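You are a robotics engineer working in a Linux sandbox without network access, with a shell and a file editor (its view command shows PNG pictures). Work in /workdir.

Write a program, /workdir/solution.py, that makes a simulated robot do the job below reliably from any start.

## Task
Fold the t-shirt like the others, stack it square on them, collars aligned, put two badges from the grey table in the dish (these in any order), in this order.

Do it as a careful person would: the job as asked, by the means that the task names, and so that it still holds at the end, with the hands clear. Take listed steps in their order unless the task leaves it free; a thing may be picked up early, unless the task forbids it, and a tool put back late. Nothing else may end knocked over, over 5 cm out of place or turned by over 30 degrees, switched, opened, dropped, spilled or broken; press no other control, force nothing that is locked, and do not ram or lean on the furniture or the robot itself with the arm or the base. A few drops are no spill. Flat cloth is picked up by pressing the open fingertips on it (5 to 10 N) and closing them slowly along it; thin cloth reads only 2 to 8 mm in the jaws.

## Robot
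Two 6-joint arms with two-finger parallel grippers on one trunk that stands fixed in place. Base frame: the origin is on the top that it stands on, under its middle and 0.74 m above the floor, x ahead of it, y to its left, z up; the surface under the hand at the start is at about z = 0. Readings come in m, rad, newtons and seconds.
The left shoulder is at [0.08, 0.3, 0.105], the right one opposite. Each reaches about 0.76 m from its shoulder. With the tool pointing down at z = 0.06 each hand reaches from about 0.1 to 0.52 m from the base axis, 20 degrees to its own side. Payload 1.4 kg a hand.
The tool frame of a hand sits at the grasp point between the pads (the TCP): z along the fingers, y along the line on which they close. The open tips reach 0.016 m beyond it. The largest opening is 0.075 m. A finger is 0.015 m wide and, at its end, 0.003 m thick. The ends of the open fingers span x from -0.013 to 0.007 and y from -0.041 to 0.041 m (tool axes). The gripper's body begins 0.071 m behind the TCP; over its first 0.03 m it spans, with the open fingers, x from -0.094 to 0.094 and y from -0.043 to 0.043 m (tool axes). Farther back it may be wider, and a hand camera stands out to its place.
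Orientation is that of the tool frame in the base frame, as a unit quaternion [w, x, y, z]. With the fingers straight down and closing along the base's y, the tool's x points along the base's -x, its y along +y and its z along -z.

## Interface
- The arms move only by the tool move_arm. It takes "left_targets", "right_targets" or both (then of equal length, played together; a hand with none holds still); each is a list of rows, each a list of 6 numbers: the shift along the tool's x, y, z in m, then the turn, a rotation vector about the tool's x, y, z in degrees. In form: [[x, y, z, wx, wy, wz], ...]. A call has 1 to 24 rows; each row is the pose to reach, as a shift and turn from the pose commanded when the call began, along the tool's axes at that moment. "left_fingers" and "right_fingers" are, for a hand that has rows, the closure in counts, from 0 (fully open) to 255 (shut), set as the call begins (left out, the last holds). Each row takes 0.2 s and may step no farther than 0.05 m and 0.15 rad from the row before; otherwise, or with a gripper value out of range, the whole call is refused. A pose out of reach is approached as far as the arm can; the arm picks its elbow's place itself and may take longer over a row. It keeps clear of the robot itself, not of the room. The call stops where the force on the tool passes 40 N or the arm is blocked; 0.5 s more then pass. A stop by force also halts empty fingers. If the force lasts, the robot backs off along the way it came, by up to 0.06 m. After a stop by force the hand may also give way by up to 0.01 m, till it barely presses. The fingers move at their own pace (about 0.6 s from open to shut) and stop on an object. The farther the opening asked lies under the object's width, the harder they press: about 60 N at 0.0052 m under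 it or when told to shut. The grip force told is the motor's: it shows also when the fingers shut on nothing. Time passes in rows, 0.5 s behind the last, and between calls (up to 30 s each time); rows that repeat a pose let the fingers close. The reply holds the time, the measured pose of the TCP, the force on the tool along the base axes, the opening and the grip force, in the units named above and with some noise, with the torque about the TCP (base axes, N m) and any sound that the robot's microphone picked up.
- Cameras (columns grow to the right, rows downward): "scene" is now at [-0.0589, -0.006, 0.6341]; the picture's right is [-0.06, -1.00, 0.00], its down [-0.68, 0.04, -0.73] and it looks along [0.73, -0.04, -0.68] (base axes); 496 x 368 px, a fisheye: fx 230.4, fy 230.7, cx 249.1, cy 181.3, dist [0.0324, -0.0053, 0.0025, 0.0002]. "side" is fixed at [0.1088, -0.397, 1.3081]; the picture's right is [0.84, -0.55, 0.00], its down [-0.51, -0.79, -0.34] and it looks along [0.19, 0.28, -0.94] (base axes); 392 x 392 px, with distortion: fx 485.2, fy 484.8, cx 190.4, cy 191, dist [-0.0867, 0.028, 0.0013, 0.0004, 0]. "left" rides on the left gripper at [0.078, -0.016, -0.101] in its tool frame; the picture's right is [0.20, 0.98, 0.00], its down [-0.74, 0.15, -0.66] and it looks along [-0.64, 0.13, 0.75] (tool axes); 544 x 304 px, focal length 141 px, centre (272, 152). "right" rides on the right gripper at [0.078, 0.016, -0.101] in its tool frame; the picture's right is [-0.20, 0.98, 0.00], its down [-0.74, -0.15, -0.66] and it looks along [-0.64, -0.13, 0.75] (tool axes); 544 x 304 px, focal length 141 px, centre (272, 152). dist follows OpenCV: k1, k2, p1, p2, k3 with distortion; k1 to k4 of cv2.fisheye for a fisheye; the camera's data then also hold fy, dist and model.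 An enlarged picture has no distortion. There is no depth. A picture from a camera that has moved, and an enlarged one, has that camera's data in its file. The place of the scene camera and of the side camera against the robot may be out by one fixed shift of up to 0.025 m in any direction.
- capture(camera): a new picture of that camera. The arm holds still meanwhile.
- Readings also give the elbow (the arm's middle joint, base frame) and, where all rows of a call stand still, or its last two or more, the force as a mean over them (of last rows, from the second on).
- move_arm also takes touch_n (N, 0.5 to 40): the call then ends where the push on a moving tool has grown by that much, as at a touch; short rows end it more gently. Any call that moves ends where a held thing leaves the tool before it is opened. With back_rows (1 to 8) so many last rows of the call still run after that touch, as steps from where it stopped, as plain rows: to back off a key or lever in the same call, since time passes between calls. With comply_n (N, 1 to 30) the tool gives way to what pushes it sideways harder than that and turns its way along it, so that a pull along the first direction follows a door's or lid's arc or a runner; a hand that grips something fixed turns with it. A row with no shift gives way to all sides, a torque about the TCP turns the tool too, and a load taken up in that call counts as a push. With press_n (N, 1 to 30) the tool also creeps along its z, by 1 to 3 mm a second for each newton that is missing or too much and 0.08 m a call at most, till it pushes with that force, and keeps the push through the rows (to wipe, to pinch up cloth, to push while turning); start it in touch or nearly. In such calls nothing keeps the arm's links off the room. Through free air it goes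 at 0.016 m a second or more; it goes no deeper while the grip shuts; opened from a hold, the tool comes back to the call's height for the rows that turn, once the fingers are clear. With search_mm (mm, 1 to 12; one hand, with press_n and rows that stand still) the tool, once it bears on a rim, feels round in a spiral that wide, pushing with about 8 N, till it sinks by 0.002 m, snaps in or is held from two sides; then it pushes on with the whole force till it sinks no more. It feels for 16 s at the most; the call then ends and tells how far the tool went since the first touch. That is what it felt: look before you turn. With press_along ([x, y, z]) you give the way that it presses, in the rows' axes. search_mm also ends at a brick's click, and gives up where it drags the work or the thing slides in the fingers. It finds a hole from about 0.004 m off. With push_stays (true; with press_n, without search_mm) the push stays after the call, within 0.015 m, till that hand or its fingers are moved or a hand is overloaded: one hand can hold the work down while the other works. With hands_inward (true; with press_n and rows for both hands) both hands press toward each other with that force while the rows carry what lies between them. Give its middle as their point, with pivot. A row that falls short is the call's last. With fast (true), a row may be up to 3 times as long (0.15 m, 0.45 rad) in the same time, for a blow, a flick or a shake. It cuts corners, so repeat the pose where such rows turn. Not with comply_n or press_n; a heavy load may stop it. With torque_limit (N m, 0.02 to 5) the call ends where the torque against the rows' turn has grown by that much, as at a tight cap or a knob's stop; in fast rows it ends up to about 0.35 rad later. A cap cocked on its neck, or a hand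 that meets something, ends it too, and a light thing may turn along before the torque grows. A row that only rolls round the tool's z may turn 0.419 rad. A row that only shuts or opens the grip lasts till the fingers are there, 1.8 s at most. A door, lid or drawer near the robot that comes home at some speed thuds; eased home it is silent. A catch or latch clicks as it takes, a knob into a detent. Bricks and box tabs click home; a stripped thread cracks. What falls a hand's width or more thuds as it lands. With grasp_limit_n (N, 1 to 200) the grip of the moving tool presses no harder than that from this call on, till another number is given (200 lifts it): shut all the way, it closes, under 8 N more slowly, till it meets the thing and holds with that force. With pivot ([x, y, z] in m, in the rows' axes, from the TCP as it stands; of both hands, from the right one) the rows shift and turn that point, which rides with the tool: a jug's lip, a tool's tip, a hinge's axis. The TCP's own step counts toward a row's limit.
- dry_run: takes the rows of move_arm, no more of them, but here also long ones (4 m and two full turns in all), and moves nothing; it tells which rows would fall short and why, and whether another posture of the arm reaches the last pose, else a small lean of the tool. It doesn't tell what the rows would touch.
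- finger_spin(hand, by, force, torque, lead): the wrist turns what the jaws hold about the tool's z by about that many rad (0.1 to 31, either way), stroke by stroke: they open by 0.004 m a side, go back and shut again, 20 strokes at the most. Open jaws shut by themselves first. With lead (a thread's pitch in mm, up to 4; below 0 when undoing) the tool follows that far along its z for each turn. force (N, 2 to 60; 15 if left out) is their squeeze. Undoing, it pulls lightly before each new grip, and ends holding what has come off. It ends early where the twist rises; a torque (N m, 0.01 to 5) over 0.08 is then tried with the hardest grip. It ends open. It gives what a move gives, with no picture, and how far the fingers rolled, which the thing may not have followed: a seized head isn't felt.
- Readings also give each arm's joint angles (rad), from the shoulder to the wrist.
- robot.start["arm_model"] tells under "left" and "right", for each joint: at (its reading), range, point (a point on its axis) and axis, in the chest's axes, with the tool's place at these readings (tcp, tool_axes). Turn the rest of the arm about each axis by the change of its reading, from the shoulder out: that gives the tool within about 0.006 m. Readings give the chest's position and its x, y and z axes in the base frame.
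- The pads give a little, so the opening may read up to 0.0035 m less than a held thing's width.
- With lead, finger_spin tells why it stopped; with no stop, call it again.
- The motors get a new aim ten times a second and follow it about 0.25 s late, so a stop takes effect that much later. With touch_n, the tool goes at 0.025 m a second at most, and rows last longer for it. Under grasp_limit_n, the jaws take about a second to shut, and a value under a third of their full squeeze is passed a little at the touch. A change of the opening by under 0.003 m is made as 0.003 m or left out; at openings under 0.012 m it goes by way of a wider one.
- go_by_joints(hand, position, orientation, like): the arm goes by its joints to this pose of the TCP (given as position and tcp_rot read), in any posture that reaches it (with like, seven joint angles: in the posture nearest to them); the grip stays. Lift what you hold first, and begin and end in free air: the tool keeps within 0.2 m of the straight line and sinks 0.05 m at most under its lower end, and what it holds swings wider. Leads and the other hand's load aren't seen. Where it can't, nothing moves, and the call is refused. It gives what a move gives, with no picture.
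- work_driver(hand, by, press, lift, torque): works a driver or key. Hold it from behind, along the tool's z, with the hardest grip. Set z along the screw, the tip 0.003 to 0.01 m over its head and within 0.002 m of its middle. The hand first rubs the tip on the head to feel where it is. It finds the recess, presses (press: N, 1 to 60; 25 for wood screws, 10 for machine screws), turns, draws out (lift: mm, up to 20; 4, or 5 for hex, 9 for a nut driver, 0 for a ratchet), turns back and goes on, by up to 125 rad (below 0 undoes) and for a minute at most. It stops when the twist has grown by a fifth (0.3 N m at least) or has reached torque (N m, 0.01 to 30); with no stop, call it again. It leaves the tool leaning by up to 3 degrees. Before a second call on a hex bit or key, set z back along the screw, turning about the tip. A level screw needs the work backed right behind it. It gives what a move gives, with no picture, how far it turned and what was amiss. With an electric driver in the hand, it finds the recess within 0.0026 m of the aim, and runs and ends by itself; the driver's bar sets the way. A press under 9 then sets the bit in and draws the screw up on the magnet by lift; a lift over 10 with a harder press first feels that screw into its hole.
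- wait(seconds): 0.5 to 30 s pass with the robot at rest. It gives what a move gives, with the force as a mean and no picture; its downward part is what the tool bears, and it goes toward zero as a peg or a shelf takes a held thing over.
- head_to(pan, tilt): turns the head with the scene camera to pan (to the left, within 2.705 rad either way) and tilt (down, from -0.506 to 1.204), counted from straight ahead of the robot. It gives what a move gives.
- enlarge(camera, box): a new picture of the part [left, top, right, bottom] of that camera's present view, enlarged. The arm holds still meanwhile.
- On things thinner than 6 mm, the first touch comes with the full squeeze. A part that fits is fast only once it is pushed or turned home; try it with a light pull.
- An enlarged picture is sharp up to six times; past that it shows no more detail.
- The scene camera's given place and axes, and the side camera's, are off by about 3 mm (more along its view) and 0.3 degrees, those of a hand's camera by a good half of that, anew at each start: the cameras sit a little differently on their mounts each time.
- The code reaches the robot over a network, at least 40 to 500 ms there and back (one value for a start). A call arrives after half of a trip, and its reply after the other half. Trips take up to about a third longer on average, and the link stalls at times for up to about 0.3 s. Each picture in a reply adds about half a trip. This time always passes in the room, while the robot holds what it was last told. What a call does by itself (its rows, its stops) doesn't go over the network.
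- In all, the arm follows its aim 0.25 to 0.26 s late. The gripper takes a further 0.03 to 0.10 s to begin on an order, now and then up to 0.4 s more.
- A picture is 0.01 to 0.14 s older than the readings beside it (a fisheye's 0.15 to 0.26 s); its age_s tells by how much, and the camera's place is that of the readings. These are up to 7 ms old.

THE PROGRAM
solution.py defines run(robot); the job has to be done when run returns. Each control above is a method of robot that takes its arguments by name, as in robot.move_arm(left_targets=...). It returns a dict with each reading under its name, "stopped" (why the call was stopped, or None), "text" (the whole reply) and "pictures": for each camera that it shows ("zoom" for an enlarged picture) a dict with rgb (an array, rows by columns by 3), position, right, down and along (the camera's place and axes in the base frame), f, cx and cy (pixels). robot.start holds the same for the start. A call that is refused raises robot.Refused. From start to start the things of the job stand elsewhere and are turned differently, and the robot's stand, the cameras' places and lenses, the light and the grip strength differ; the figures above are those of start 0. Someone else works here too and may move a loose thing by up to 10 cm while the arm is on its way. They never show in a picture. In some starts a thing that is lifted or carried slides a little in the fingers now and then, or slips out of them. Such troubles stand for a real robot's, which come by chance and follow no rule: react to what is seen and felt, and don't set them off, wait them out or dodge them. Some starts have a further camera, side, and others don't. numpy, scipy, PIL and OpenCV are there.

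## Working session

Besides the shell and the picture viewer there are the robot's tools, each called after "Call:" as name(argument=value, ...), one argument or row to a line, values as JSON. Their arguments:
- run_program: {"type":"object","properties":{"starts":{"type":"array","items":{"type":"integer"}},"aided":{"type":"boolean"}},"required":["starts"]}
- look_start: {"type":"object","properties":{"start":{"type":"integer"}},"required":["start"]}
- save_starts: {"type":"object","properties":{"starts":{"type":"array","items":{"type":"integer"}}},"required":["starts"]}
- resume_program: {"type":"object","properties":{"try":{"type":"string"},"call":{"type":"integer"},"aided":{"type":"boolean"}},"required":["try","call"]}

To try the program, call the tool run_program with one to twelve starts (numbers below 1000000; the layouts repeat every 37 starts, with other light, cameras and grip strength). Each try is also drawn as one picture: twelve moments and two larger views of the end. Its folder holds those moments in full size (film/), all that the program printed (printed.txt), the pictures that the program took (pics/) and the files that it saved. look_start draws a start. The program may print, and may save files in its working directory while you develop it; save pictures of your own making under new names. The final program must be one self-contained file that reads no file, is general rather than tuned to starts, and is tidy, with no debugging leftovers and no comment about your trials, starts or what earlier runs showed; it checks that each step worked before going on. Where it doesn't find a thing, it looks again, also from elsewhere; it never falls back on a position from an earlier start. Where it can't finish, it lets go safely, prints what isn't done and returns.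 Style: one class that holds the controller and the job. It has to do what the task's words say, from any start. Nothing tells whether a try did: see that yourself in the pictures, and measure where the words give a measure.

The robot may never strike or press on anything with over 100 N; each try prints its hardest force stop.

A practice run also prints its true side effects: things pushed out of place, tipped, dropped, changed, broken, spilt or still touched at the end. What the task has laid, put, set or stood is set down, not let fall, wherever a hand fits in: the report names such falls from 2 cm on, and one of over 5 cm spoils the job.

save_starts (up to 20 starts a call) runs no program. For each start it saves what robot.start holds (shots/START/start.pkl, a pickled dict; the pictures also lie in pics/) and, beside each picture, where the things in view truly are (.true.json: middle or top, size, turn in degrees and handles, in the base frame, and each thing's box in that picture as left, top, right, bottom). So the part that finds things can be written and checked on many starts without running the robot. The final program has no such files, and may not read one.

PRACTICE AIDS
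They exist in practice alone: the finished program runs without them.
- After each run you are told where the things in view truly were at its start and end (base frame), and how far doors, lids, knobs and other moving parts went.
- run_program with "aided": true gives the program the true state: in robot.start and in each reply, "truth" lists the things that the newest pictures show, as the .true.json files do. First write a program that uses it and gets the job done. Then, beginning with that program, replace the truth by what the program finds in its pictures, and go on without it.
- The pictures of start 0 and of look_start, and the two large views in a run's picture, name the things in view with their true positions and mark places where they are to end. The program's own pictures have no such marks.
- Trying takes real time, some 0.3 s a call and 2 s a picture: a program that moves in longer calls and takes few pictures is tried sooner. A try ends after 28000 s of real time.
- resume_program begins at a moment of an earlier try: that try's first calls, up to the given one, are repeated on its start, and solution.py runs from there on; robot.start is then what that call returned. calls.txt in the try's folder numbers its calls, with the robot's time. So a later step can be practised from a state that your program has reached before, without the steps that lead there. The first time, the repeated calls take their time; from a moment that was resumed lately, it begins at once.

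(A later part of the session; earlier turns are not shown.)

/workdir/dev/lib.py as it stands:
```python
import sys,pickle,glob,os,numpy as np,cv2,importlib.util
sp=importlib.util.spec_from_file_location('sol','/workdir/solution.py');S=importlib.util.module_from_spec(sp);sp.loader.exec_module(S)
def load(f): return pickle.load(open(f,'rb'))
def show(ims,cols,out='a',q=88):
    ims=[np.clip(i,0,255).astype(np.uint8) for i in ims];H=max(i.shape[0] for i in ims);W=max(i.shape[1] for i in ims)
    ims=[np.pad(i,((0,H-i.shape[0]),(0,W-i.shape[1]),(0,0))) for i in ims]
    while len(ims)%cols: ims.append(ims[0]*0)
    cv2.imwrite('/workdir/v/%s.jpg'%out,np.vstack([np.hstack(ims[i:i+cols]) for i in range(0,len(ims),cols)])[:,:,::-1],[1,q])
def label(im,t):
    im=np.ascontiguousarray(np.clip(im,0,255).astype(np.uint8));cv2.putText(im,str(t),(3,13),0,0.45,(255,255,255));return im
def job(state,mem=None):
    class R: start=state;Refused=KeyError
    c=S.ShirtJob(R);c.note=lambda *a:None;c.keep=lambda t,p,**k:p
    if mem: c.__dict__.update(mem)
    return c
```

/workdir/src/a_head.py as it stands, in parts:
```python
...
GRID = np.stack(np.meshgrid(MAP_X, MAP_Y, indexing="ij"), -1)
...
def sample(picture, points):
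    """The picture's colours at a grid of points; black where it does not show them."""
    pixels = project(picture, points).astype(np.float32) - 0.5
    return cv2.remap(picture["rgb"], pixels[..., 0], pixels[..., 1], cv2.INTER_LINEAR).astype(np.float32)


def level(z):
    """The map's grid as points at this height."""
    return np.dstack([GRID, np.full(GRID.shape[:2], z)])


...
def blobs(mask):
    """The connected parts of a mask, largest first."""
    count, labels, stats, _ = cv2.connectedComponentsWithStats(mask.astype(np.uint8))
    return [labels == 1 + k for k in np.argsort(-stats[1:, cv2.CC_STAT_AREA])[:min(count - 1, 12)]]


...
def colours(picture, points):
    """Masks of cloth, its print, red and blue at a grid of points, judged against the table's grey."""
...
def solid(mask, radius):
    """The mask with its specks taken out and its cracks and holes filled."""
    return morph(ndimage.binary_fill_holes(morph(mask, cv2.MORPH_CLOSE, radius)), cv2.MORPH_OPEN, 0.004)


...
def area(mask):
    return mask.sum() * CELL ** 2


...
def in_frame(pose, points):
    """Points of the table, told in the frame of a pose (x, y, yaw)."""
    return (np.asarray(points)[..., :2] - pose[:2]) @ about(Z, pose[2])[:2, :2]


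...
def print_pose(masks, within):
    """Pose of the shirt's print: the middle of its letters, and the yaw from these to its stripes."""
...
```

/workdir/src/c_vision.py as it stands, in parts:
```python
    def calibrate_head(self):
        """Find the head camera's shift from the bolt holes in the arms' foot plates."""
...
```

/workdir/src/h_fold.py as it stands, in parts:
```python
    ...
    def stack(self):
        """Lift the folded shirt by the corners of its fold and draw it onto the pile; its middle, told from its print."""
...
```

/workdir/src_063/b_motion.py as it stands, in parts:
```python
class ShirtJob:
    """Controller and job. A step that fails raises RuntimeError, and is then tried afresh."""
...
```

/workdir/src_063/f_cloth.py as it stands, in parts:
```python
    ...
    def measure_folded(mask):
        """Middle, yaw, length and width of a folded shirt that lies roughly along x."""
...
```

Call:
run_program(
  starts=[145,152,211,254,268,307,346,386,419,464,502,518],
)

```text
start 145: the program ran to its end; ended at 109 s after 148 calls; force stops 0; side effects: class shirt is still touched; picture: runs/064_start145/film.png
truly, at the start (base frame, m): yellow t-shirt middle [0.311, -0.186, 0.022], its own corners (two of the hem, then the upper outer ends) [[0.364, -0.17, 0.003], [0.306, -0.191, 0.002], [0.287, -0.12, 0.001], [0.338, -0.306, 0.002]], the middle of its top edge [0.26, -0.214, 0.002], 22% lying open; badge middle [0.397, -0.503, 0.008], turned 148.0 degrees; badge dish top [0.072, -0.529, 0.004], turned 22.0 degrees; badge middle [0.393, -0.348, 0.008], turned 13.0 degrees; dish middle [0.072, -0.529, 0.015], turned 22.0 degrees; folded yellow t-shirt middle [0.264, 0.234, 0.052], turned 90.0 degrees;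 folded yellow t-shirt middle [0.256, 0.229, 0.031], turned 91.0 degrees; folded yellow t-shirt middle [0.264, 0.237, 0.01], turned 89.0 degrees; fire extinguisher middle [0.801, 0.359, 0.07], turned 0.0 degrees
truly, at the end (base frame, m): yellow t-shirt middle [0.205, -0.071, 0.014], its own corners (two of the hem, then the upper outer ends) [[0.234, -0.159, 0.002], [0.416, -0.073, 0.002], [0.131, 0.128, 0.01], [0.178, -0.187, 0.005]], the middle of its top edge [0.115, 0.011, 0.027], 45% lying open; badge middle [0.397, -0.503, 0.008], turned 148.0 degrees; badge dish top [0.072, -0.529, 0.004], turned 22.0 degrees; badge middle [0.393, -0.348, 0.008], turned 13.0 degrees; folded yellow t-shirt middle [0.256, 0.229, 0.031], turned 91.0 degrees; folded yellow t-shirt middle [0.264, 0.234, 0.052], turned 90.0 degrees; folded yellow t-shirt middle [0.264, 0.237, 0.01], turned 89.0 degrees; dish middle [0.072, -0.529, 0.015], turned 22.0 degrees
fold_and_stack: the arm would come too near the wall
make_room: the arm would come too near the wall
make_room: the arm would come too near the wall
make_room: the arm would come too near the wall
fold_and_stack: the arm would come too near the wall
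make_room: the arm would come too near the wall
make_room: the arm would come too near the wall
make_room: the arm would come too near the wall
fold_and_stack: the arm would come too near the wall
Not done: the shirt is not folded and stacked.
return_dish: the arm would come too near the wall
return_dish: the arm would come too near the wall
return_dish: the arm would come too near the wall
Not done: the dish is not back in its place.
put_badges: the arm would come too near the wall
put_badges: the arm would come too near the wall
put_badges: the arm would come too near the wall
Not done: the two badges are not in the dish.
rest: the arm would come too near the wall
rest: the arm would come too near the wall
rest: the arm would come too near the wall
Not done: the hands are not back at rest.

start 152: the program ran to its end; ended at 1119 s after 594 calls; force stops 0; side effects: none; picture: runs/064_start152/film.png
truly, at the start (base frame, m): yellow t-shirt middle [0.37, 0.205, 0.022], its own corners (two of the hem, then the upper outer ends) [[0.417, 0.235, 0.003], [0.367, 0.199, 0.002], [0.329, 0.262, 0.001], [0.428, 0.097, 0.002]], the middle of its top edge [0.329, 0.164, 0.002], 22% lying open; badge middle [0.48, -0.273, 0.008], turned -92.0 degrees; badge dish top [0.318, -0.099, 0.004], turned -15.0 degrees; badge middle [0.515, -0.119, 0.008], turned -73.0 degrees; folded yellow t-shirt middle [0.366, 0.505, 0.052], turned 120.0 degrees; folded yellow t-shirt middle [0.364, 0.503, 0.031], turned 121.0 degrees; dish middle [0.318, -0.099, 0.015], turned -15.0 degrees; folded yellow t-shirt middle [0.366, 0.511, 0.01], turned 118.0 degrees
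truly, at the end (base frame, m): yellow t-shirt middle [0.365, 0.508, 0.076], its own corners (two of the hem, then the upper outer ends) [[0.31, 0.444, 0.088], [0.329, 0.5, 0.068], [0.321, 0.491, 0.08], [0.416, 0.441, 0.086]], the middle of its top edge [0.271, 0.442, 0.066], 31% lying open; badge middle [0.341, -0.112, 0.012], turned -105.0 degrees; badge dish top [0.318, -0.104, 0.004], turned -16.0 degrees; badge middle [0.294, -0.096, 0.012], turned -106.0 degrees; folded yellow t-shirt middle [0.352, 0.502, 0.052], turned 116.0 degrees; folded yellow t-shirt middle [0.35, 0.501, 0.031], turned 117.0 degrees; folded yellow t-shirt middle [0.353, 0.502, 0.01], turned 115.0 degrees; dish middle [0.318, -0.104, 0.015], turned -16.0 degrees
fold_and_stack: the shirt is not folded neatly

start 211: the program ran to its end; ended at 912 s after 584 calls; force stops 0; side effects: none; picture: runs/064_start211/film.png
truly, at the start (base frame, m): yellow t-shirt middle [0.23, -0.252, 0.022], its own corners (two of the hem, then the upper outer ends) [[0.184, -0.284, 0.003], [0.233, -0.245, 0.002], [0.273, -0.307, 0.001], [0.166, -0.147, 0.002]], the middle of its top edge [0.268, -0.209, 0.002], 22% lying open; badge middle [0.155, 0.149, 0.008], turned -168.0 degrees; badge dish top [0.481, 0.26, 0.004], turned 132.0 degrees; badge middle [0.153, 0.057, 0.008], turned -4.0 degrees; dish middle [0.481, 0.26, 0.015], turned 132.0 degrees; folded yellow t-shirt middle [0.258, -0.571, 0.052], turned -78.0 degrees; folded yellow t-shirt middle [0.263, -0.561, 0.031], turned -77.0 degrees; folded yellow t-shirt middle [0.26, -0.567, 0.01], turned -79.0 degrees
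truly, at the end (base frame, m): yellow t-shirt middle [0.227, -0.573, 0.076], its own corners (two of the hem, then the upper outer ends) [[0.276, -0.491, 0.068], [0.279, -0.573, 0.07], [0.249, -0.602, 0.073], [0.231, -0.51, 0.076]], the middle of its top edge [0.335, -0.528, 0.064], 29% lying open; badge middle [0.458, 0.283, 0.012], turned -137.0 degrees; badge dish top [0.479, 0.263, 0.004], turned 132.0 degrees; badge middle [0.494, 0.243, 0.012], turned 41.0 degrees; dish middle [0.479, 0.263, 0.015], turned 132.0 degrees; folded yellow t-shirt middle [0.238, -0.57, 0.052], turned -66.0 degrees; folded yellow t-shirt middle [0.243, -0.572, 0.031], turned -66.0 degrees; folded yellow t-shirt middle [0.243, -0.572, 0.01], turned -66.0 degrees
fold_and_stack: the shirt is not folded neatly

start 254: the program ran to its end; ended at 946 s after 610 calls; force stops 0; side effects: none; picture: runs/064_start254/film.png
truly, at the start (base frame, m): yellow t-shirt middle [0.305, 0.205, 0.022], its own corners (two of the hem, then the upper outer ends) [[0.355, 0.229, 0.003], [0.301, 0.199, 0.002], [0.271, 0.267, 0.001], [0.351, 0.091, 0.002]], the middle of its top edge [0.26, 0.169, 0.002], 22% lying open; badge middle [0.105, -0.022, 0.008], turned 169.0 degrees; badge dish top [0.249, -0.271, 0.004], turned -29.0 degrees; badge middle [0.526, -0.247, 0.008], turned 24.0 degrees; folded yellow t-shirt middle [0.397, 0.446, 0.052], turned 66.0 degrees; folded yellow t-shirt middle [0.392, 0.441, 0.031], turned 67.0 degrees; folded yellow t-shirt middle [0.399, 0.443, 0.01], turned 64.0 degrees; dish middle [0.249, -0.271, 0.015], turned -29.0 degrees
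truly, at the end (base frame, m): yellow t-shirt middle [0.43, 0.434, 0.077], its own corners (two of the hem, then the upper outer ends) [[0.393, 0.43, 0.074], [0.419, 0.452, 0.072], [0.378, 0.468, 0.079], [0.398, 0.448, 0.078]], the middle of its top edge [0.319, 0.472, 0.064], 31% lying open; badge middle [0.268, -0.288, 0.012], turned -117.0 degrees; badge dish top [0.246, -0.274, 0.004], turned -28.0 degrees; badge middle [0.218, -0.268, 0.012], turned 61.0 degrees; folded yellow t-shirt middle [0.418, 0.435, 0.052], turned 67.0 degrees; dish middle [0.246, -0.274, 0.015], turned -28.0 degrees; folded yellow t-shirt middle [0.414, 0.433, 0.031], turned 69.0 degrees; folded yellow t-shirt middle [0.418, 0.431, 0.01], turned 68.0 degrees

start 268: the program ran to its end; ended at 721 s after 439 calls; force stops 0; side effects: none; picture: runs/064_start268/film.png
truly, at the start (base frame, m): yellow t-shirt middle [0.399, -0.103, 0.022], its own corners (two of the hem, then the upper outer ends) [[0.452, -0.084, 0.003], [0.395, -0.108, 0.002], [0.372, -0.038, 0.001], [0.432, -0.221, 0.002]], the middle of its top edge [0.35, -0.133, 0.002], 22% lying open; badge middle [0.154, -0.676, 0.008], turned 17.0 degrees; badge dish top [0.039, -0.483, 0.004], turned 168.0 degrees; badge middle [0.428, -0.451, 0.008], turned -17.0 degrees; folded yellow t-shirt middle [0.4, 0.265, 0.052], turned 58.0 degrees; folded yellow t-shirt middle [0.395, 0.26, 0.031], turned 59.0 degrees; folded yellow t-shirt middle [0.403, 0.262, 0.01], turned 57.0 degrees; dish middle [0.039, -0.483, 0.015], turned 168.0 degrees
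truly, at the end (base frame, m): yellow t-shirt middle [0.439, 0.247, 0.078], its own corners (two of the hem, then the upper outer ends) [[0.374, 0.261, 0.073], [0.428, 0.283, 0.079], [0.402, 0.329, 0.073], [0.397, 0.194, 0.081]], the middle of its top edge [0.324, 0.277, 0.065], 29% lying open; badge middle [0.067, -0.487, 0.012], turned -104.0 degrees; badge dish top [0.039, -0.483, 0.004], turned 168.0 degrees; badge middle [0.014, -0.477, 0.012], turned 79.0 degrees; folded yellow t-shirt middle [0.424, 0.248, 0.052], turned 62.0 degrees; folded yellow t-shirt middle [0.418, 0.25, 0.031], turned 63.0 degrees; folded yellow t-shirt middle [0.418, 0.25, 0.01], turned 63.0 degrees; dish middle [0.039, -0.483, 0.015], turned 168.0 degrees

start 307: the program ran to its end; ended at 615 s after 363 calls; force stops 0; side effects: none; picture: runs/064_start307/film.png
truly, at the start (base frame, m): yellow t-shirt middle [0.321, 0.074, 0.022], its own corners (two of the hem, then the upper outer ends) [[0.362, 0.112, 0.003], [0.319, 0.067, 0.002], [0.271, 0.123, 0.001], [0.398, -0.022, 0.002]], the middle of its top edge [0.288, 0.027, 0.002], 22% lying open; badge middle [0.391, -0.288, 0.008], turned 145.0 degrees; badge dish top [0.23, -0.363, 0.004], turned -128.0 degrees; badge middle [0.132, -0.134, 0.008], turned 102.0 degrees; folded yellow t-shirt middle [0.34, 0.417, 0.052], turned 105.0 degrees; folded yellow t-shirt middle [0.335, 0.409, 0.031], turned 106.0 degrees; folded yellow t-shirt middle [0.338, 0.414, 0.01], turned 104.0 degrees; dish middle [0.23, -0.363, 0.015], turned -128.0 degrees
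truly, at the end (base frame, m): yellow t-shirt middle [0.35, 0.423, 0.075], its own corners (two of the hem, then the upper outer ends) [[0.289, 0.372, 0.071], [0.279, 0.413, 0.076], [0.278, 0.471, 0.075], [0.322, 0.35, 0.073]], the middle of its top edge [0.239, 0.398, 0.065], 30% lying open; badge middle [0.236, -0.339, 0.012], turned 143.0 degrees; badge dish top [0.223, -0.359, 0.004], turned -127.0 degrees; badge middle [0.208, -0.383, 0.012], turned -36.0 degrees; folded yellow t-shirt middle [0.339, 0.424, 0.052], turned 104.0 degrees; folded yellow t-shirt middle [0.335, 0.413, 0.031], turned 105.0 degrees; folded yellow t-shirt middle [0.339, 0.411, 0.01], turned 103.0 degrees; dish middle [0.223, -0.359, 0.015], turned -127.0 degrees

start 346: the program ran to its end; ended at 602 s after 337 calls; force stops 0; side effects: none; picture: runs/064_start346/film.png
truly, at the start (base frame, m): yellow t-shirt middle [0.327, 0.248, 0.022], its own corners (two of the hem, then the upper outer ends) [[0.378, 0.27, 0.003], [0.322, 0.243, 0.002], [0.296, 0.311, 0.001], [0.367, 0.132, 0.002]], the middle of its top edge [0.28, 0.215, 0.002], 22% lying open; badge middle [0.489, -0.145, 0.008], turned -15.0 degrees; badge dish top [0.331, 0.026, 0.004], turned -179.0 degrees; badge middle [0.461, 0.058, 0.008], turned 19.0 degrees; dish middle [0.331, 0.026, 0.015], turned -179.0 degrees; folded yellow t-shirt middle [0.37, 0.605, 0.031], turned 93.0 degrees; folded yellow t-shirt middle [0.377, 0.612, 0.052], turned 92.0 degrees; folded yellow t-shirt middle [0.376, 0.613, 0.01], turned 90.0 degrees
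truly, at the end (base frame, m): yellow t-shirt middle [0.382, 0.602, 0.077], its own corners (two of the hem, then the upper outer ends) [[0.332, 0.59, 0.077], [0.314, 0.619, 0.077], [0.323, 0.609, 0.077], [0.358, 0.552, 0.071]], the middle of its top edge [0.267, 0.582, 0.064], 30% lying open; badge middle [0.359, 0.034, 0.012], turned 94.0 degrees; badge dish top [0.334, 0.027, 0.004], turned -178.0 degrees; badge middle [0.307, 0.024, 0.012], turned 94.0 degrees; folded yellow t-shirt middle [0.37, 0.594, 0.052], turned 95.0 degrees; folded yellow t-shirt middle [0.359, 0.591, 0.031], turned 95.0 degrees; dish middle [0.334, 0.027, 0.015], turned -178.0 degrees; folded yellow t-shirt middle [0.363, 0.592, 0.01], turned 94.0 degrees

start 386: the program ran to its end; ended at 642 s after 394 calls; force stops 0; side effects: none; picture: runs/064_start386/film.png
truly, at the start (base frame, m): yellow t-shirt middle [0.346, 0.157, 0.022], its own corners (two of the hem, then the upper outer ends) [[0.392, 0.19, 0.002], [0.342, 0.151, 0.002], [0.302, 0.213, 0.001], [0.409, 0.055, 0.011]], the middle of its top edge [0.306, 0.115, 0.002], 22% lying open; badge middle [0.209, -0.146, 0.008], turned 172.0 degrees; badge dish top [0.34, -0.113, 0.004], turned -91.0 degrees; badge middle [0.419, 0.035, 0.008], turned 168.0 degrees; folded yellow t-shirt middle [0.337, 0.487, 0.052], turned 106.0 degrees; folded yellow t-shirt middle [0.332, 0.479, 0.031], turned 107.0 degrees; dish middle [0.34, -0.113, 0.015], turned -91.0 degrees; folded yellow t-shirt middle [0.335, 0.484, 0.01], turned 104.0 degrees
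truly, at the end (base frame, m): yellow t-shirt middle [0.332, 0.495, 0.073], its own corners (two of the hem, then the upper outer ends) [[0.281, 0.424, 0.075], [0.25, 0.535, 0.081], [0.238, 0.556, 0.021], [0.325, 0.448, 0.081]], the middle of its top edge [0.224, 0.446, 0.064], 32% lying open; badge middle [0.342, -0.141, 0.012], turned -178.0 degrees; badge dish top [0.337, -0.113, 0.004], turned -90.0 degrees; badge middle [0.334, -0.087, 0.012], turned -176.0 degrees; folded yellow t-shirt middle [0.329, 0.489, 0.052], turned 105.0 degrees; folded yellow t-shirt middle [0.325, 0.482, 0.031], turned 107.0 degrees; dish middle [0.337, -0.113, 0.015], turned -90.0 degrees; folded yellow t-shirt middle [0.329, 0.481, 0.01], turned 105.0 degrees
return_pile: the shirt's print does not show
return_pile: the shirt's print does not show

start 419: the program ran to its end; ended at 418 s after 284 calls; force stops 0; side effects: none; picture: runs/064_start419/film.png
truly, at the start (base frame, m): yellow t-shirt middle [0.301, -0.118, 0.022], its own corners (two of the hem, then the upper outer ends) [[0.356, -0.109, 0.003], [0.296, -0.122, 0.002], [0.286, -0.049, 0.001], [0.312, -0.24, 0.002]], the middle of its top edge [0.247, -0.139, 0.002], 22% lying open; badge middle [0.528, -0.241, 0.008], turned 14.0 degrees; badge dish top [0.079, -0.559, 0.004], turned 53.0 degrees; badge middle [0.442, -0.646, 0.008], turned 17.0 degrees; folded yellow t-shirt middle [0.309, 0.256, 0.052], turned 106.0 degrees; folded yellow t-shirt middle [0.304, 0.249, 0.031], turned 107.0 degrees; folded yellow t-shirt middle [0.307, 0.254, 0.01], turned 104.0 degrees; dish middle [0.079, -0.559, 0.015], turned 53.0 degrees
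truly, at the end (base frame, m): yellow t-shirt middle [0.317, 0.25, 0.077], its own corners (two of the hem, then the upper outer ends) [[0.275, 0.252, 0.07], [0.247, 0.248, 0.075], [0.245, 0.287, 0.071], [0.314, 0.219, 0.078]], the middle of its top edge [0.208, 0.224, 0.068], 27% lying open; badge middle [0.058, -0.574, 0.012], turned -39.0 degrees; badge dish top [0.079, -0.559, 0.004], turned 53.0 degrees; badge middle [0.087, -0.532, 0.012], turned 144.0 degrees; folded yellow t-shirt middle [0.311, 0.243, 0.052], turned 101.0 degrees; folded yellow t-shirt middle [0.308, 0.235, 0.031], turned 102.0 degrees; folded yellow t-shirt middle [0.311, 0.236, 0.01], turned 101.0 degrees

start 464: the program ran to its end; ended at 643 s after 428 calls; force stops 0; side effects: none; picture: runs/064_start464/film.png
truly, at the start (base frame, m): yellow t-shirt middle [0.289, -0.139, 0.022], its own corners (two of the hem, then the upper outer ends) [[0.34, -0.116, 0.003], [0.285, -0.145, 0.002], [0.257, -0.077, 0.001], [0.332, -0.254, 0.002]], the middle of its top edge [0.243, -0.174, 0.002], 22% lying open; badge middle [0.285, -0.534, 0.008], turned -165.0 degrees; badge dish top [0.104, -0.546, 0.004], turned -5.0 degrees; badge middle [0.455, -0.304, 0.008], turned -90.0 degrees; dish middle [0.104, -0.546, 0.015], turned -5.0 degrees; folded yellow t-shirt middle [0.292, 0.211, 0.052], turned 90.0 degrees; folded yellow t-shirt middle [0.284, 0.205, 0.031], turned 92.0 degrees; folded yellow t-shirt middle [0.292, 0.213, 0.01], turned 89.0 degrees; fire extinguisher middle [0.751, 0.409, 0.07], turned 0.0 degrees
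truly, at the end (base frame, m): yellow t-shirt middle [0.322, 0.213, 0.074], its own corners (two of the hem, then the upper outer ends) [[0.267, 0.165, 0.07], [0.333, 0.244, 0.08], [0.231, 0.258, 0.074], [0.293, 0.139, 0.076]], the middle of its top edge [0.198, 0.185, 0.064], 33% lying open; badge middle [0.129, -0.549, 0.012], turned -94.0 degrees; badge dish top [0.104, -0.546, 0.004], turned -5.0 degrees; badge middle [0.076, -0.547, 0.012], turned 85.0 degrees; folded yellow t-shirt middle [0.306, 0.215, 0.052], turned 94.0 degrees; folded yellow t-shirt middle [0.301, 0.216, 0.031], turned 94.0 degrees; folded yellow t-shirt middle [0.302, 0.218, 0.01], turned 95.0 degrees; dish middle [0.104, -0.546, 0.015], turned -5.0 degrees

start 502: the program ran to its end; ended at 1542 s after 1001 calls; force stops 0; side effects: none; picture: runs/064_start502/film.png
truly, at the start (base frame, m): yellow t-shirt middle [0.235, -0.192, 0.022], its own corners (two of the hem, then the upper outer ends) [[0.188, -0.221, 0.003], [0.238, -0.186, 0.002], [0.275, -0.249, 0.001], [0.177, -0.083, 0.002]], the middle of its top edge [0.276, -0.151, 0.002], 22% lying open; badge middle [0.112, 0.069, 0.008], turned 140.0 degrees; badge dish top [0.434, 0.166, 0.004], turned 101.0 degrees; badge middle [0.278, 0.271, 0.008], turned 132.0 degrees; dish middle [0.434, 0.166, 0.015], turned 101.0 degrees; folded yellow t-shirt middle [0.175, -0.559, 0.052], turned -71.0 degrees; folded yellow t-shirt middle [0.179, -0.554, 0.031], turned -70.0 degrees; folded yellow t-shirt middle [0.176, -0.559, 0.01], turned -72.0 degrees
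truly, at the end (base frame, m): yellow t-shirt middle [0.161, -0.551, 0.076], its own corners (two of the hem, then the upper outer ends) [[0.193, -0.484, 0.074], [0.195, -0.546, 0.067], [0.209, -0.529, 0.067], [0.19, -0.511, 0.073]], the middle of its top edge [0.246, -0.478, 0.064], 30% lying open; badge middle [0.44, 0.141, 0.012], turned -165.0 degrees; badge dish top [0.435, 0.163, 0.004], turned 102.0 degrees; badge middle [0.426, 0.189, 0.012], turned -164.0 degrees; dish middle [0.435, 0.163, 0.015], turned 102.0 degrees; folded yellow t-shirt middle [0.17, -0.542, 0.052], turned -54.0 degrees; folded yellow t-shirt middle [0.173, -0.547, 0.031], turned -53.0 degrees; folded yellow t-shirt middle [0.173, -0.547, 0.01], turned -53.0 degrees
fold_and_stack: the shirt is not folded neatly
fold_and_stack: the shirt is not folded neatly

start 518: the program ran to its end; ended at 775 s after 525 calls; force stops 0; side effects: none; picture: runs/064_start518/film.png
truly, at the start (base frame, m): yellow t-shirt middle [0.4, 0.068, 0.022], its own corners (two of the hem, then the upper outer ends) [[0.444, 0.102, 0.003], [0.397, 0.061, 0.002], [0.353, 0.12, 0.001], [0.47, -0.034, 0.002]], the middle of its top edge [0.363, 0.023, 0.002], 22% lying open; badge middle [0.407, -0.086, 0.008], turned -54.0 degrees; badge dish top [0.437, -0.217, 0.004], turned -8.0 degrees; badge middle [0.422, -0.382, 0.008], turned -63.0 degrees; dish middle [0.437, -0.217, 0.015], turned -8.0 degrees; folded yellow t-shirt middle [0.349, 0.475, 0.052], turned 111.0 degrees; folded yellow t-shirt middle [0.345, 0.471, 0.031], turned 112.0 degrees; folded yellow t-shirt middle [0.348, 0.476, 0.01], turned 109.0 degrees
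truly, at the end (base frame, m): yellow t-shirt middle [0.364, 0.462, 0.076], its own corners (two of the hem, then the upper outer ends) [[0.328, 0.454, 0.069], [0.312, 0.46, 0.078], [0.314, 0.515, 0.076], [0.348, 0.396, 0.072]], the middle of its top edge [0.257, 0.414, 0.066], 29% lying open; badge middle [0.412, -0.226, 0.012], turned 87.0 degrees; badge dish top [0.438, -0.224, 0.004], turned -6.0 degrees; badge middle [0.464, -0.229, 0.012], turned 83.0 degrees; folded yellow t-shirt middle [0.354, 0.454, 0.052], turned 110.0 degrees; folded yellow t-shirt middle [0.349, 0.453, 0.031], turned 111.0 degrees; dish middle [0.438, -0.224, 0.015], turned -6.0 degrees; folded yellow t-shirt middle [0.353, 0.453, 0.01], turned 110.0 degrees
fold_and_stack: the shirt is not folded neatly
```

```bash
cd /workdir; ls runs/064_start145/pics | head -5; ls runs/064_start145/pics | wc -l; cat runs/064_start145/pics/$(ls runs/064_start145/pics | grep zoom.json | tail -1); echo; sed -n 45,90p runs/064_start145/calls.txt | tr '\n' ';'; ls runs/064_start145/pics | grep png | tail -40 | tr '\n' ' '; cat dev/fv.py; cat dev/tv.py
```

```text
000_left.json
000_left.png
000_right.json
000_right.png
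000_scene.json
72
{"position": [-0.0653, -0.0001, 0.6242], "right": [-0.0003, -1.0, 0.0], "down": [-0.7511, 0.0002, -0.6602], "along": [0.6602, -0.0002, -0.7511], "f": 578.2, "cx": 166.3, "cy": 529.3, "age_s": 0.171}
45 40.4 s enlarge;46 40.8 s enlarge;47 41.2 s enlarge;48 41.6 s enlarge;49 43.6 s move_arm;50 43.7 s enlarge;51 44.1 s enlarge;52 44.3 s enlarge;53 46.3 s move_arm;54 46.4 s enlarge;55 48.6 s move_arm;56 49.6 s move_arm;57 51.2 s move_arm;58 52.2 s move_arm;59 57.7 s move_arm;60 62.1 s move_arm;61 63.1 s move_arm;62 63.2 s dry_run;63 64.4 s move_arm;64 66.2 s move_arm;65 66.3 s enlarge;66 66.7 s dry_run;67 66.8 s dry_run;68 70.2 s move_arm;69 71.8 s wait;70 72.8 s move_arm;71 74.4 s move_arm;72 76.2 s move_arm;73 80.5 s move_arm;74 80.6 s enlarge;75 80.8 s dry_run;76 86.0 s move_arm;77 87.0 s move_arm;78 87.1 s dry_run;79 87.2 s dry_run;80 88.1 s move_arm;81 88.2 s dry_run;82 88.3 s dry_run;83 88.5 s dry_run;84 89.3 s move_arm;85 89.4 s dry_run;86 89.5 s dry_run;87 89.7 s dry_run;88 90.5 s move_arm;89 90.6 s dry_run;90 90.8 s dry_run;000_left.png 000_right.png 000_scene.png 000_side.png 004_scene.png 005_zoom.png 006_zoom.png 007_scene.png 009_scene.png 012_scene.png 017_left.png 018_zoom.png 019_right.png 020_zoom.png 024_left.png 025_zoom.png 026_right.png 027_zoom.png 032_left.png 033_zoom.png 034_right.png 035_zoom.png 041_left.png 042_zoom.png 043_right.png 044_zoom.png 049_zoom.png 050_zoom.png 051_zoom.png 052_zoom.png 055_zoom.png 056_zoom.png 057_zoom.png 059_zoom.png 073_zoom.png 084_zoom.png # fv.py out run starts... : flat shirt, after hem corners, strip, hanging hem, package, stack
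from lib import *
import re
out,run=sys.argv[1:3];ims=[]
def top(f,Z=1.0):
    pic,st,mem,_=load(f)
    g=np.stack(np.meshgrid(np.arange(0.62,0.08,-0.002/Z),np.arange(mem['middle']+0.26,mem['middle']-0.26,-0.002/Z),indexing='ij'),-1)
    im=S.sample(pic,np.dstack([g,np.full(g.shape[:2],0.004)]));return np.clip(im*(150/max(np.median(im),40)),0,255)
for s in sys.argv[3:]:
    d='/workdir/runs/%s_start%s/'%(run,s);log=open(d+'log.txt').read()
    fs=sorted(glob.glob(d+'k*.pkl'),key=lambda f:int(os.path.basename(f)[1:].split('_')[0]))
    sh=[(f,load(f)[1]['time_s']) for f in fs if 'shirt' in f]
    T=lambda key:[float(m) for m in re.findall(r'\[ *(\d+)\|[^\]]*\] '+key,log)]
    near=lambda t:min(sh,key=lambda q:abs(q[1]-t))[0]
    ts=T('unfolded')[-1:]+[t for t in T('profile') if t>=T('unfolded')[-1]][2:4]+T('strip')[-1:]+T('hem -?0')[-1:]+T('package')[-1:]
    row=[label(top(near(t)),s+' '+os.path.basename(near(t))[:3]) for t in ts]
    st=[f for f in fs if 'stack' in f]
    if st:
        im=load(st[-1])[0]['rgb'];h,w=im.shape[:2];im=im[h//6:-h//6,w//5:-w//5];row.append(cv2.resize(im*(150/max(np.median(im),40)),(260,270),interpolation=cv2.INTER_AREA))
    ims+=(row+[row[0]*0]*7)[:7]
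show(ims,7,out)
# tv.py runs... : the true corners of the stacked shirt in the frame of the pile's top shirt (mm)
from lib import *
key=lambda f:int(os.path.basename(f)[1:].split('_')[0])
R=[]
for run in sys.argv[1:]:
  for d in sorted(glob.glob('/workdir/runs/%s_start*/'%run)):
    for f in sorted(glob.glob(d+'k*.pkl'),key=key)[::-1]:
        pic,st,mem,_=load(f);m=mem['mirror']
        if not mem['stacked']: break
        T=sorted([t for t in st['truth'] if t['name']=='folded yellow t-shirt'],key=lambda t:t['centre'][2]);H=[t for t in st['truth'] if t['name']=='yellow t-shirt']
        if len(T)<3 or not H: continue
        t=T[-1];pose=np.array([t['centre'][0],m*t['centre'][1],m*np.radians(t['yaw']-90)])
        if abs(S.wrap(pose[2]-mem['pile'][2]))>1.5: pose[2]+=np.pi
        h=H[0];P=S.in_frame(pose,np.array(h['corners']+[h['neck'],h['centre']])*[1,m,1])*1000
        C=P[:4];C=np.array([C[np.argmax(C@w)] for w in([1,1],[1,-1],[-1,1],[-1,-1])])
        row=np.r_[C.ravel(),P[4:].ravel(),h['top_z']*1000];R.append(row)
        print('%-12s'%d.split('/')[-2],'FL %4d %4d FR %4d %4d NL %4d %4d NR %4d %4d neck %4d %3d mid %3d %3d top %d'%tuple(row));break
print('%-12s'%'mean','FL %4d %4d FR %4d %4d NL %4d %4d NR %4d %4d neck %4d %3d mid %3d %3d top %d'%tuple(np.mean(R,0)))
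print('%-12s'%'sd','FL %4d %4d FR %4d %4d NL %4d %4d NR %4d %4d neck %4d %3d mid %3d %3d top %d'%tuple(np.std(R,0)))
```

View /workdir/runs/064_start145/film.png

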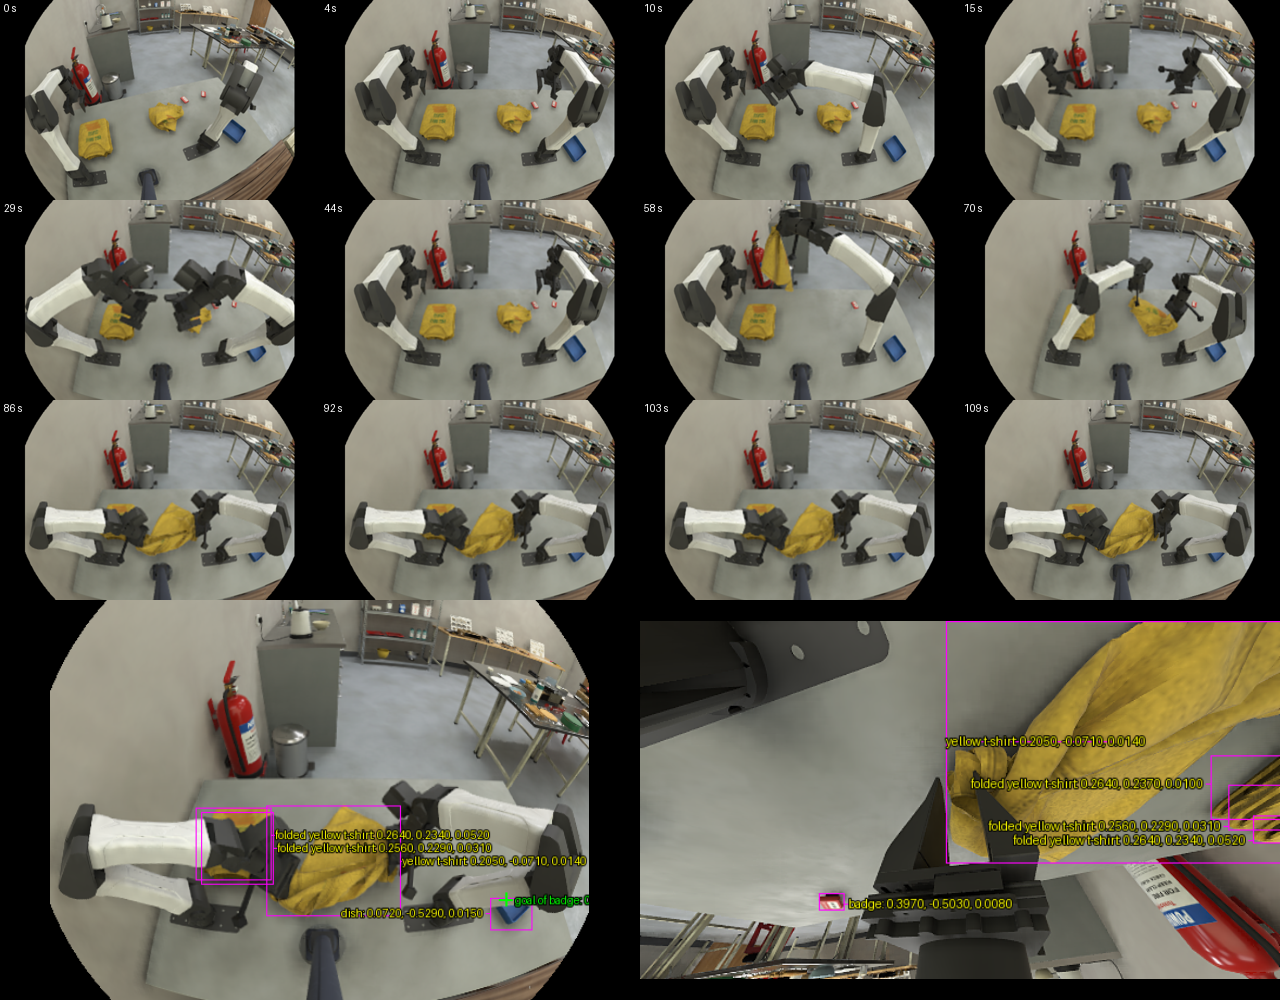

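```bash
cd /workdir/dev; cat > uv.py <<'E'
# uv.py out run start : pictures of an unaided run
from lib import *
import json,collections
def pics(run,s):
    out=[]
    for f in sorted(glob.glob('/workdir/runs/%s_start%s/pics/*_zoom.json'%(run,s)),key=lambda f:int(os.path.basename(f).split('_')[0])):
        j=json.load(open(f))
        if j['position'][2]>0.55 and abs(j['position'][1])<0.05: out.append((int(os.path.basename(f).split('_')[0]),f[:-4]+'png',j))
    return out
def read(p): return {**{k:np.array(v) if isinstance(v,list) else v for k,v in p[2].items()},'rgb':cv2.imread(p[1])[:,:,::-1].copy()}
def shift(P):
    c=job({});it=iter(P[:2]);c.close_up=lambda pts:read(next(it));c.calibrate_head();return c.camera_shift
def shirts(P):
    key=lambda p:(p[2]['f'],p[2]['cx'],p[2]['cy']);n=collections.Counter(map(key,P)).most_common(3)
    def cen(k): return abs(k[1])
    k=min([k for k,c in n if c>=0.5*n[0][1]],key=lambda k:k[0]) if 0 else n[0][0]
    return [p for p in P if key(p)==k]
def top(pic,mid=0,Z=1.0,z=0.004):
    g=np.stack(np.meshgrid(np.arange(0.62,0.08,-0.002/Z),np.arange(mid+0.28,mid-0.28,-0.002/Z),indexing='ij'),-1)
    im=S.sample(pic,np.dstack([g,np.full(g.shape[:2],z)]));return np.clip(im*(150/max(np.median(im),40)),0,255)
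if __name__=='__main__':
    out,run=sys.argv[1:3];ims=[]
    for s in sys.argv[3:]:
        P=pics(run,s);sh=shift(P)
        for p in shirts(P):
            pic=read(p);pic['position']=pic['position']+sh
            ims.append(label(cv2.resize(top(pic),(140,135),interpolation=cv2.INTER_AREA),'%s:%d'%(s,p[0])))
        while len(ims)%13: ims.append(ims[0]*0)
    show(ims,13,out)
E
python3 uv.py a 064 152 211 518; python3 uv.py b 064 502 386
```

```text
(no output)
```

View /workdir/v/a.jpg

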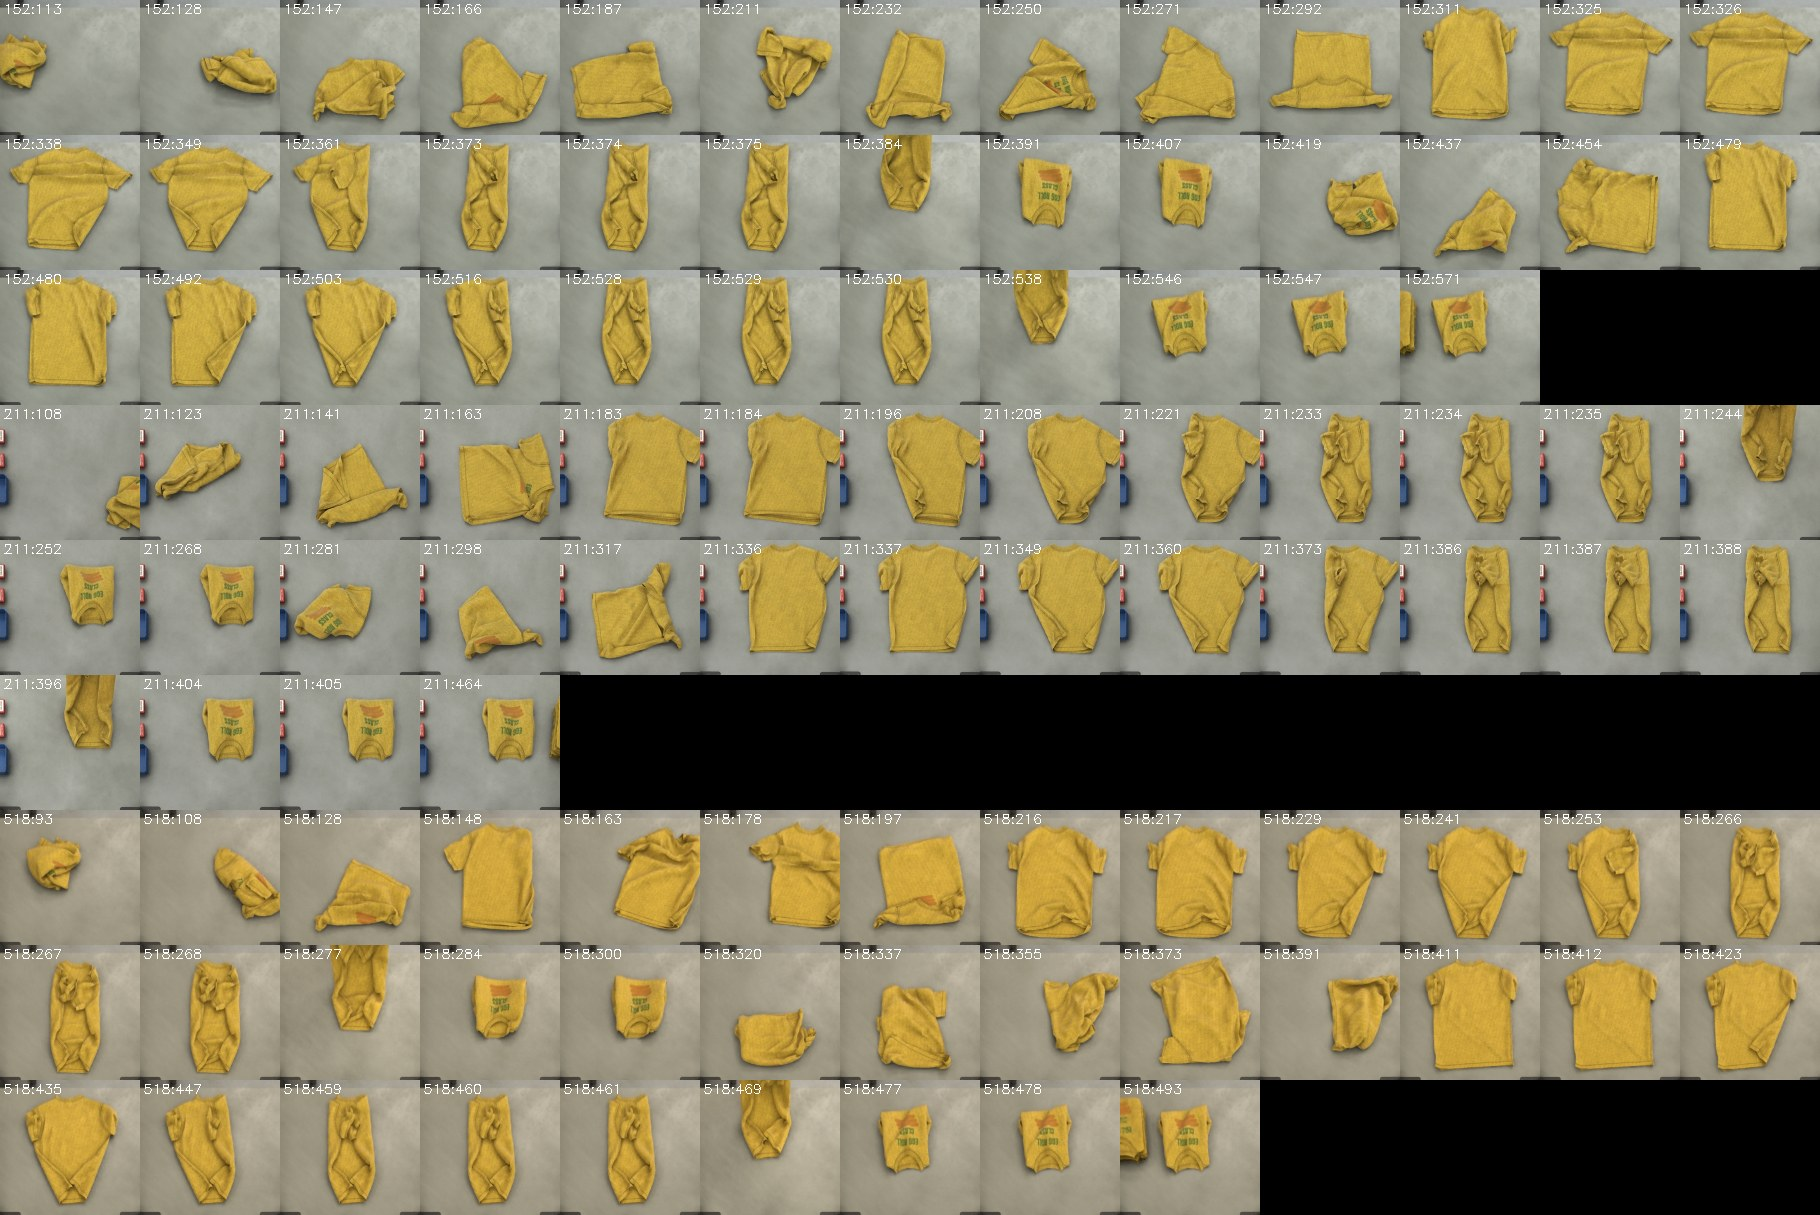

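View /workdir/v/b.jpg

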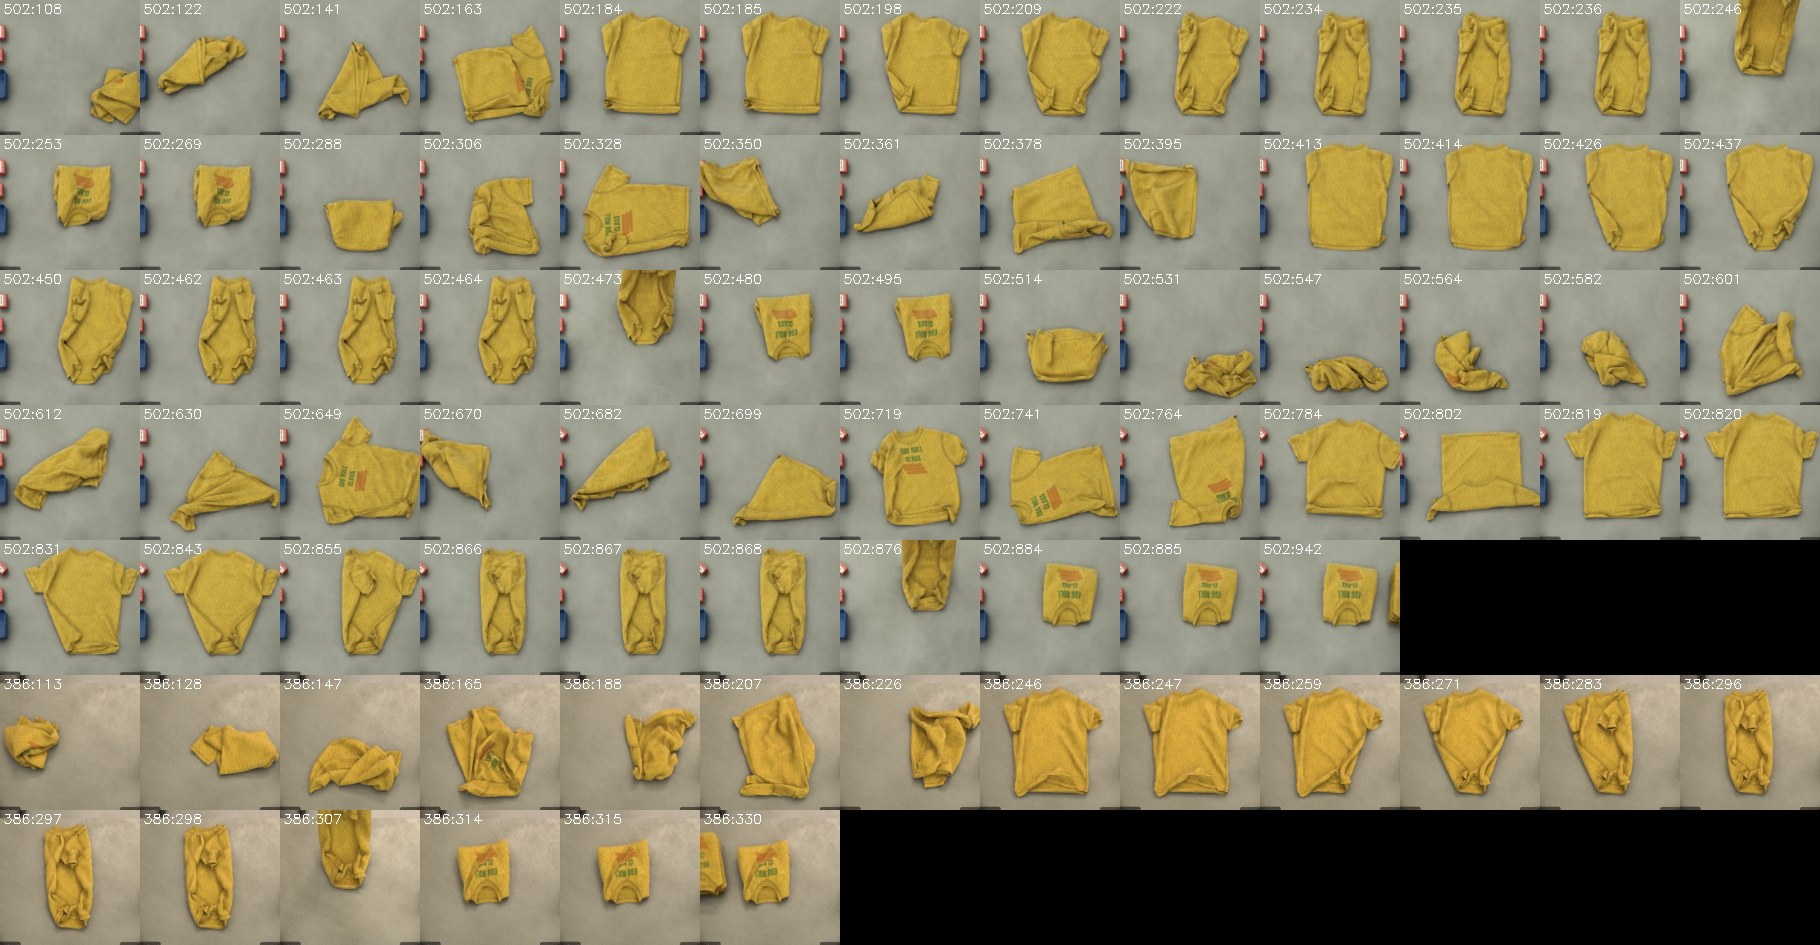

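```bash
cd /workdir/dev; cat > pk.py <<'E'
from uv import *
def measure(pic):
    m=S.colours(pic,S.level(0.012));parts=S.blobs(S.solid(m['cloth']&(np.abs(S.GRID[...,1])<0.19)&(S.GRID[...,0]<0.6),0.004));cl=parts[0]
    view={k:v&cl for k,v in m.items()};middle,yaw,length,width=S.ShirtJob.measure_folded(cl);pose=np.r_[middle[:2],yaw];mark=S.print_pose(view,cl)
    local=S.in_frame(pose,S.GRID[cl]);st=np.arange(0.045-length/2,length/2-0.01,0.01)
    sides=np.array([np.abs(np.percentile(local[np.abs(local[:,0]-a)<0.006,1],[0,100])) for a in st])
    return 'L%.0f W%.0f f%.2f b%.0f a%.0f'%(length*1e3,width*1e3,S.area(cl)/length/width,1e3*np.max(sides.max(0)-np.median(sides,axis=0)),1e3*S.in_frame(pose,mark)[1]),middle
ims=[]
for s,ns in ((152,(311,326,373,391)),(152,(479,480,528,546)),(211,(183,208,233,252)),(518,(216,241,266,284)),(502,(184,209,234,253)),(502,(413,437,462,480)),(386,(246,271,296,314)),(518,(411,435,459,477))):
    P=pics('064',s);sh=shift(P)
    for n in ns:
        pic=read([p for p in P if p[0]==n][0]);pic['position']=pic['position']+sh
        t='%d:%d '%(s,n)+(measure(pic)[0] if n==ns[-1] else '');print(t) if n==ns[-1] else 0
        ims.append(label(cv2.resize(top(pic),(230,222),interpolation=cv2.INTER_AREA),t[:8]))
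show(ims,8,'a')
ims=[]
for s in (152,211,254,268,307,346,386,419,464,502,518):
    im=cv2.imread('/workdir/runs/064_start%d/film.png'%s)[:,:,::-1];print(s,sorted(os.listdir('/workdir/runs/064_start%d/film'%s))[-4:]) if s==152 else 0
E
python3 pk.py
```

```text
152:391 L241 W198 f0.91 b22 a-26
152:546 L222 W200 f0.92 b13 a0
211:252 L220 W196 f0.91 b18 a-16
518:284 L225 W202 f0.91 b6 a-4
502:253 L222 W215 f0.92 b5 a1
502:480 L237 W207 f0.91 b17 a3
386:314 L224 W192 f0.96 b9 a-9
518:477 L233 W188 f0.94 b14 a-5
152 ['08_689s.png', '09_806s.png', '10_997s.png', '11_1119s.png']
```

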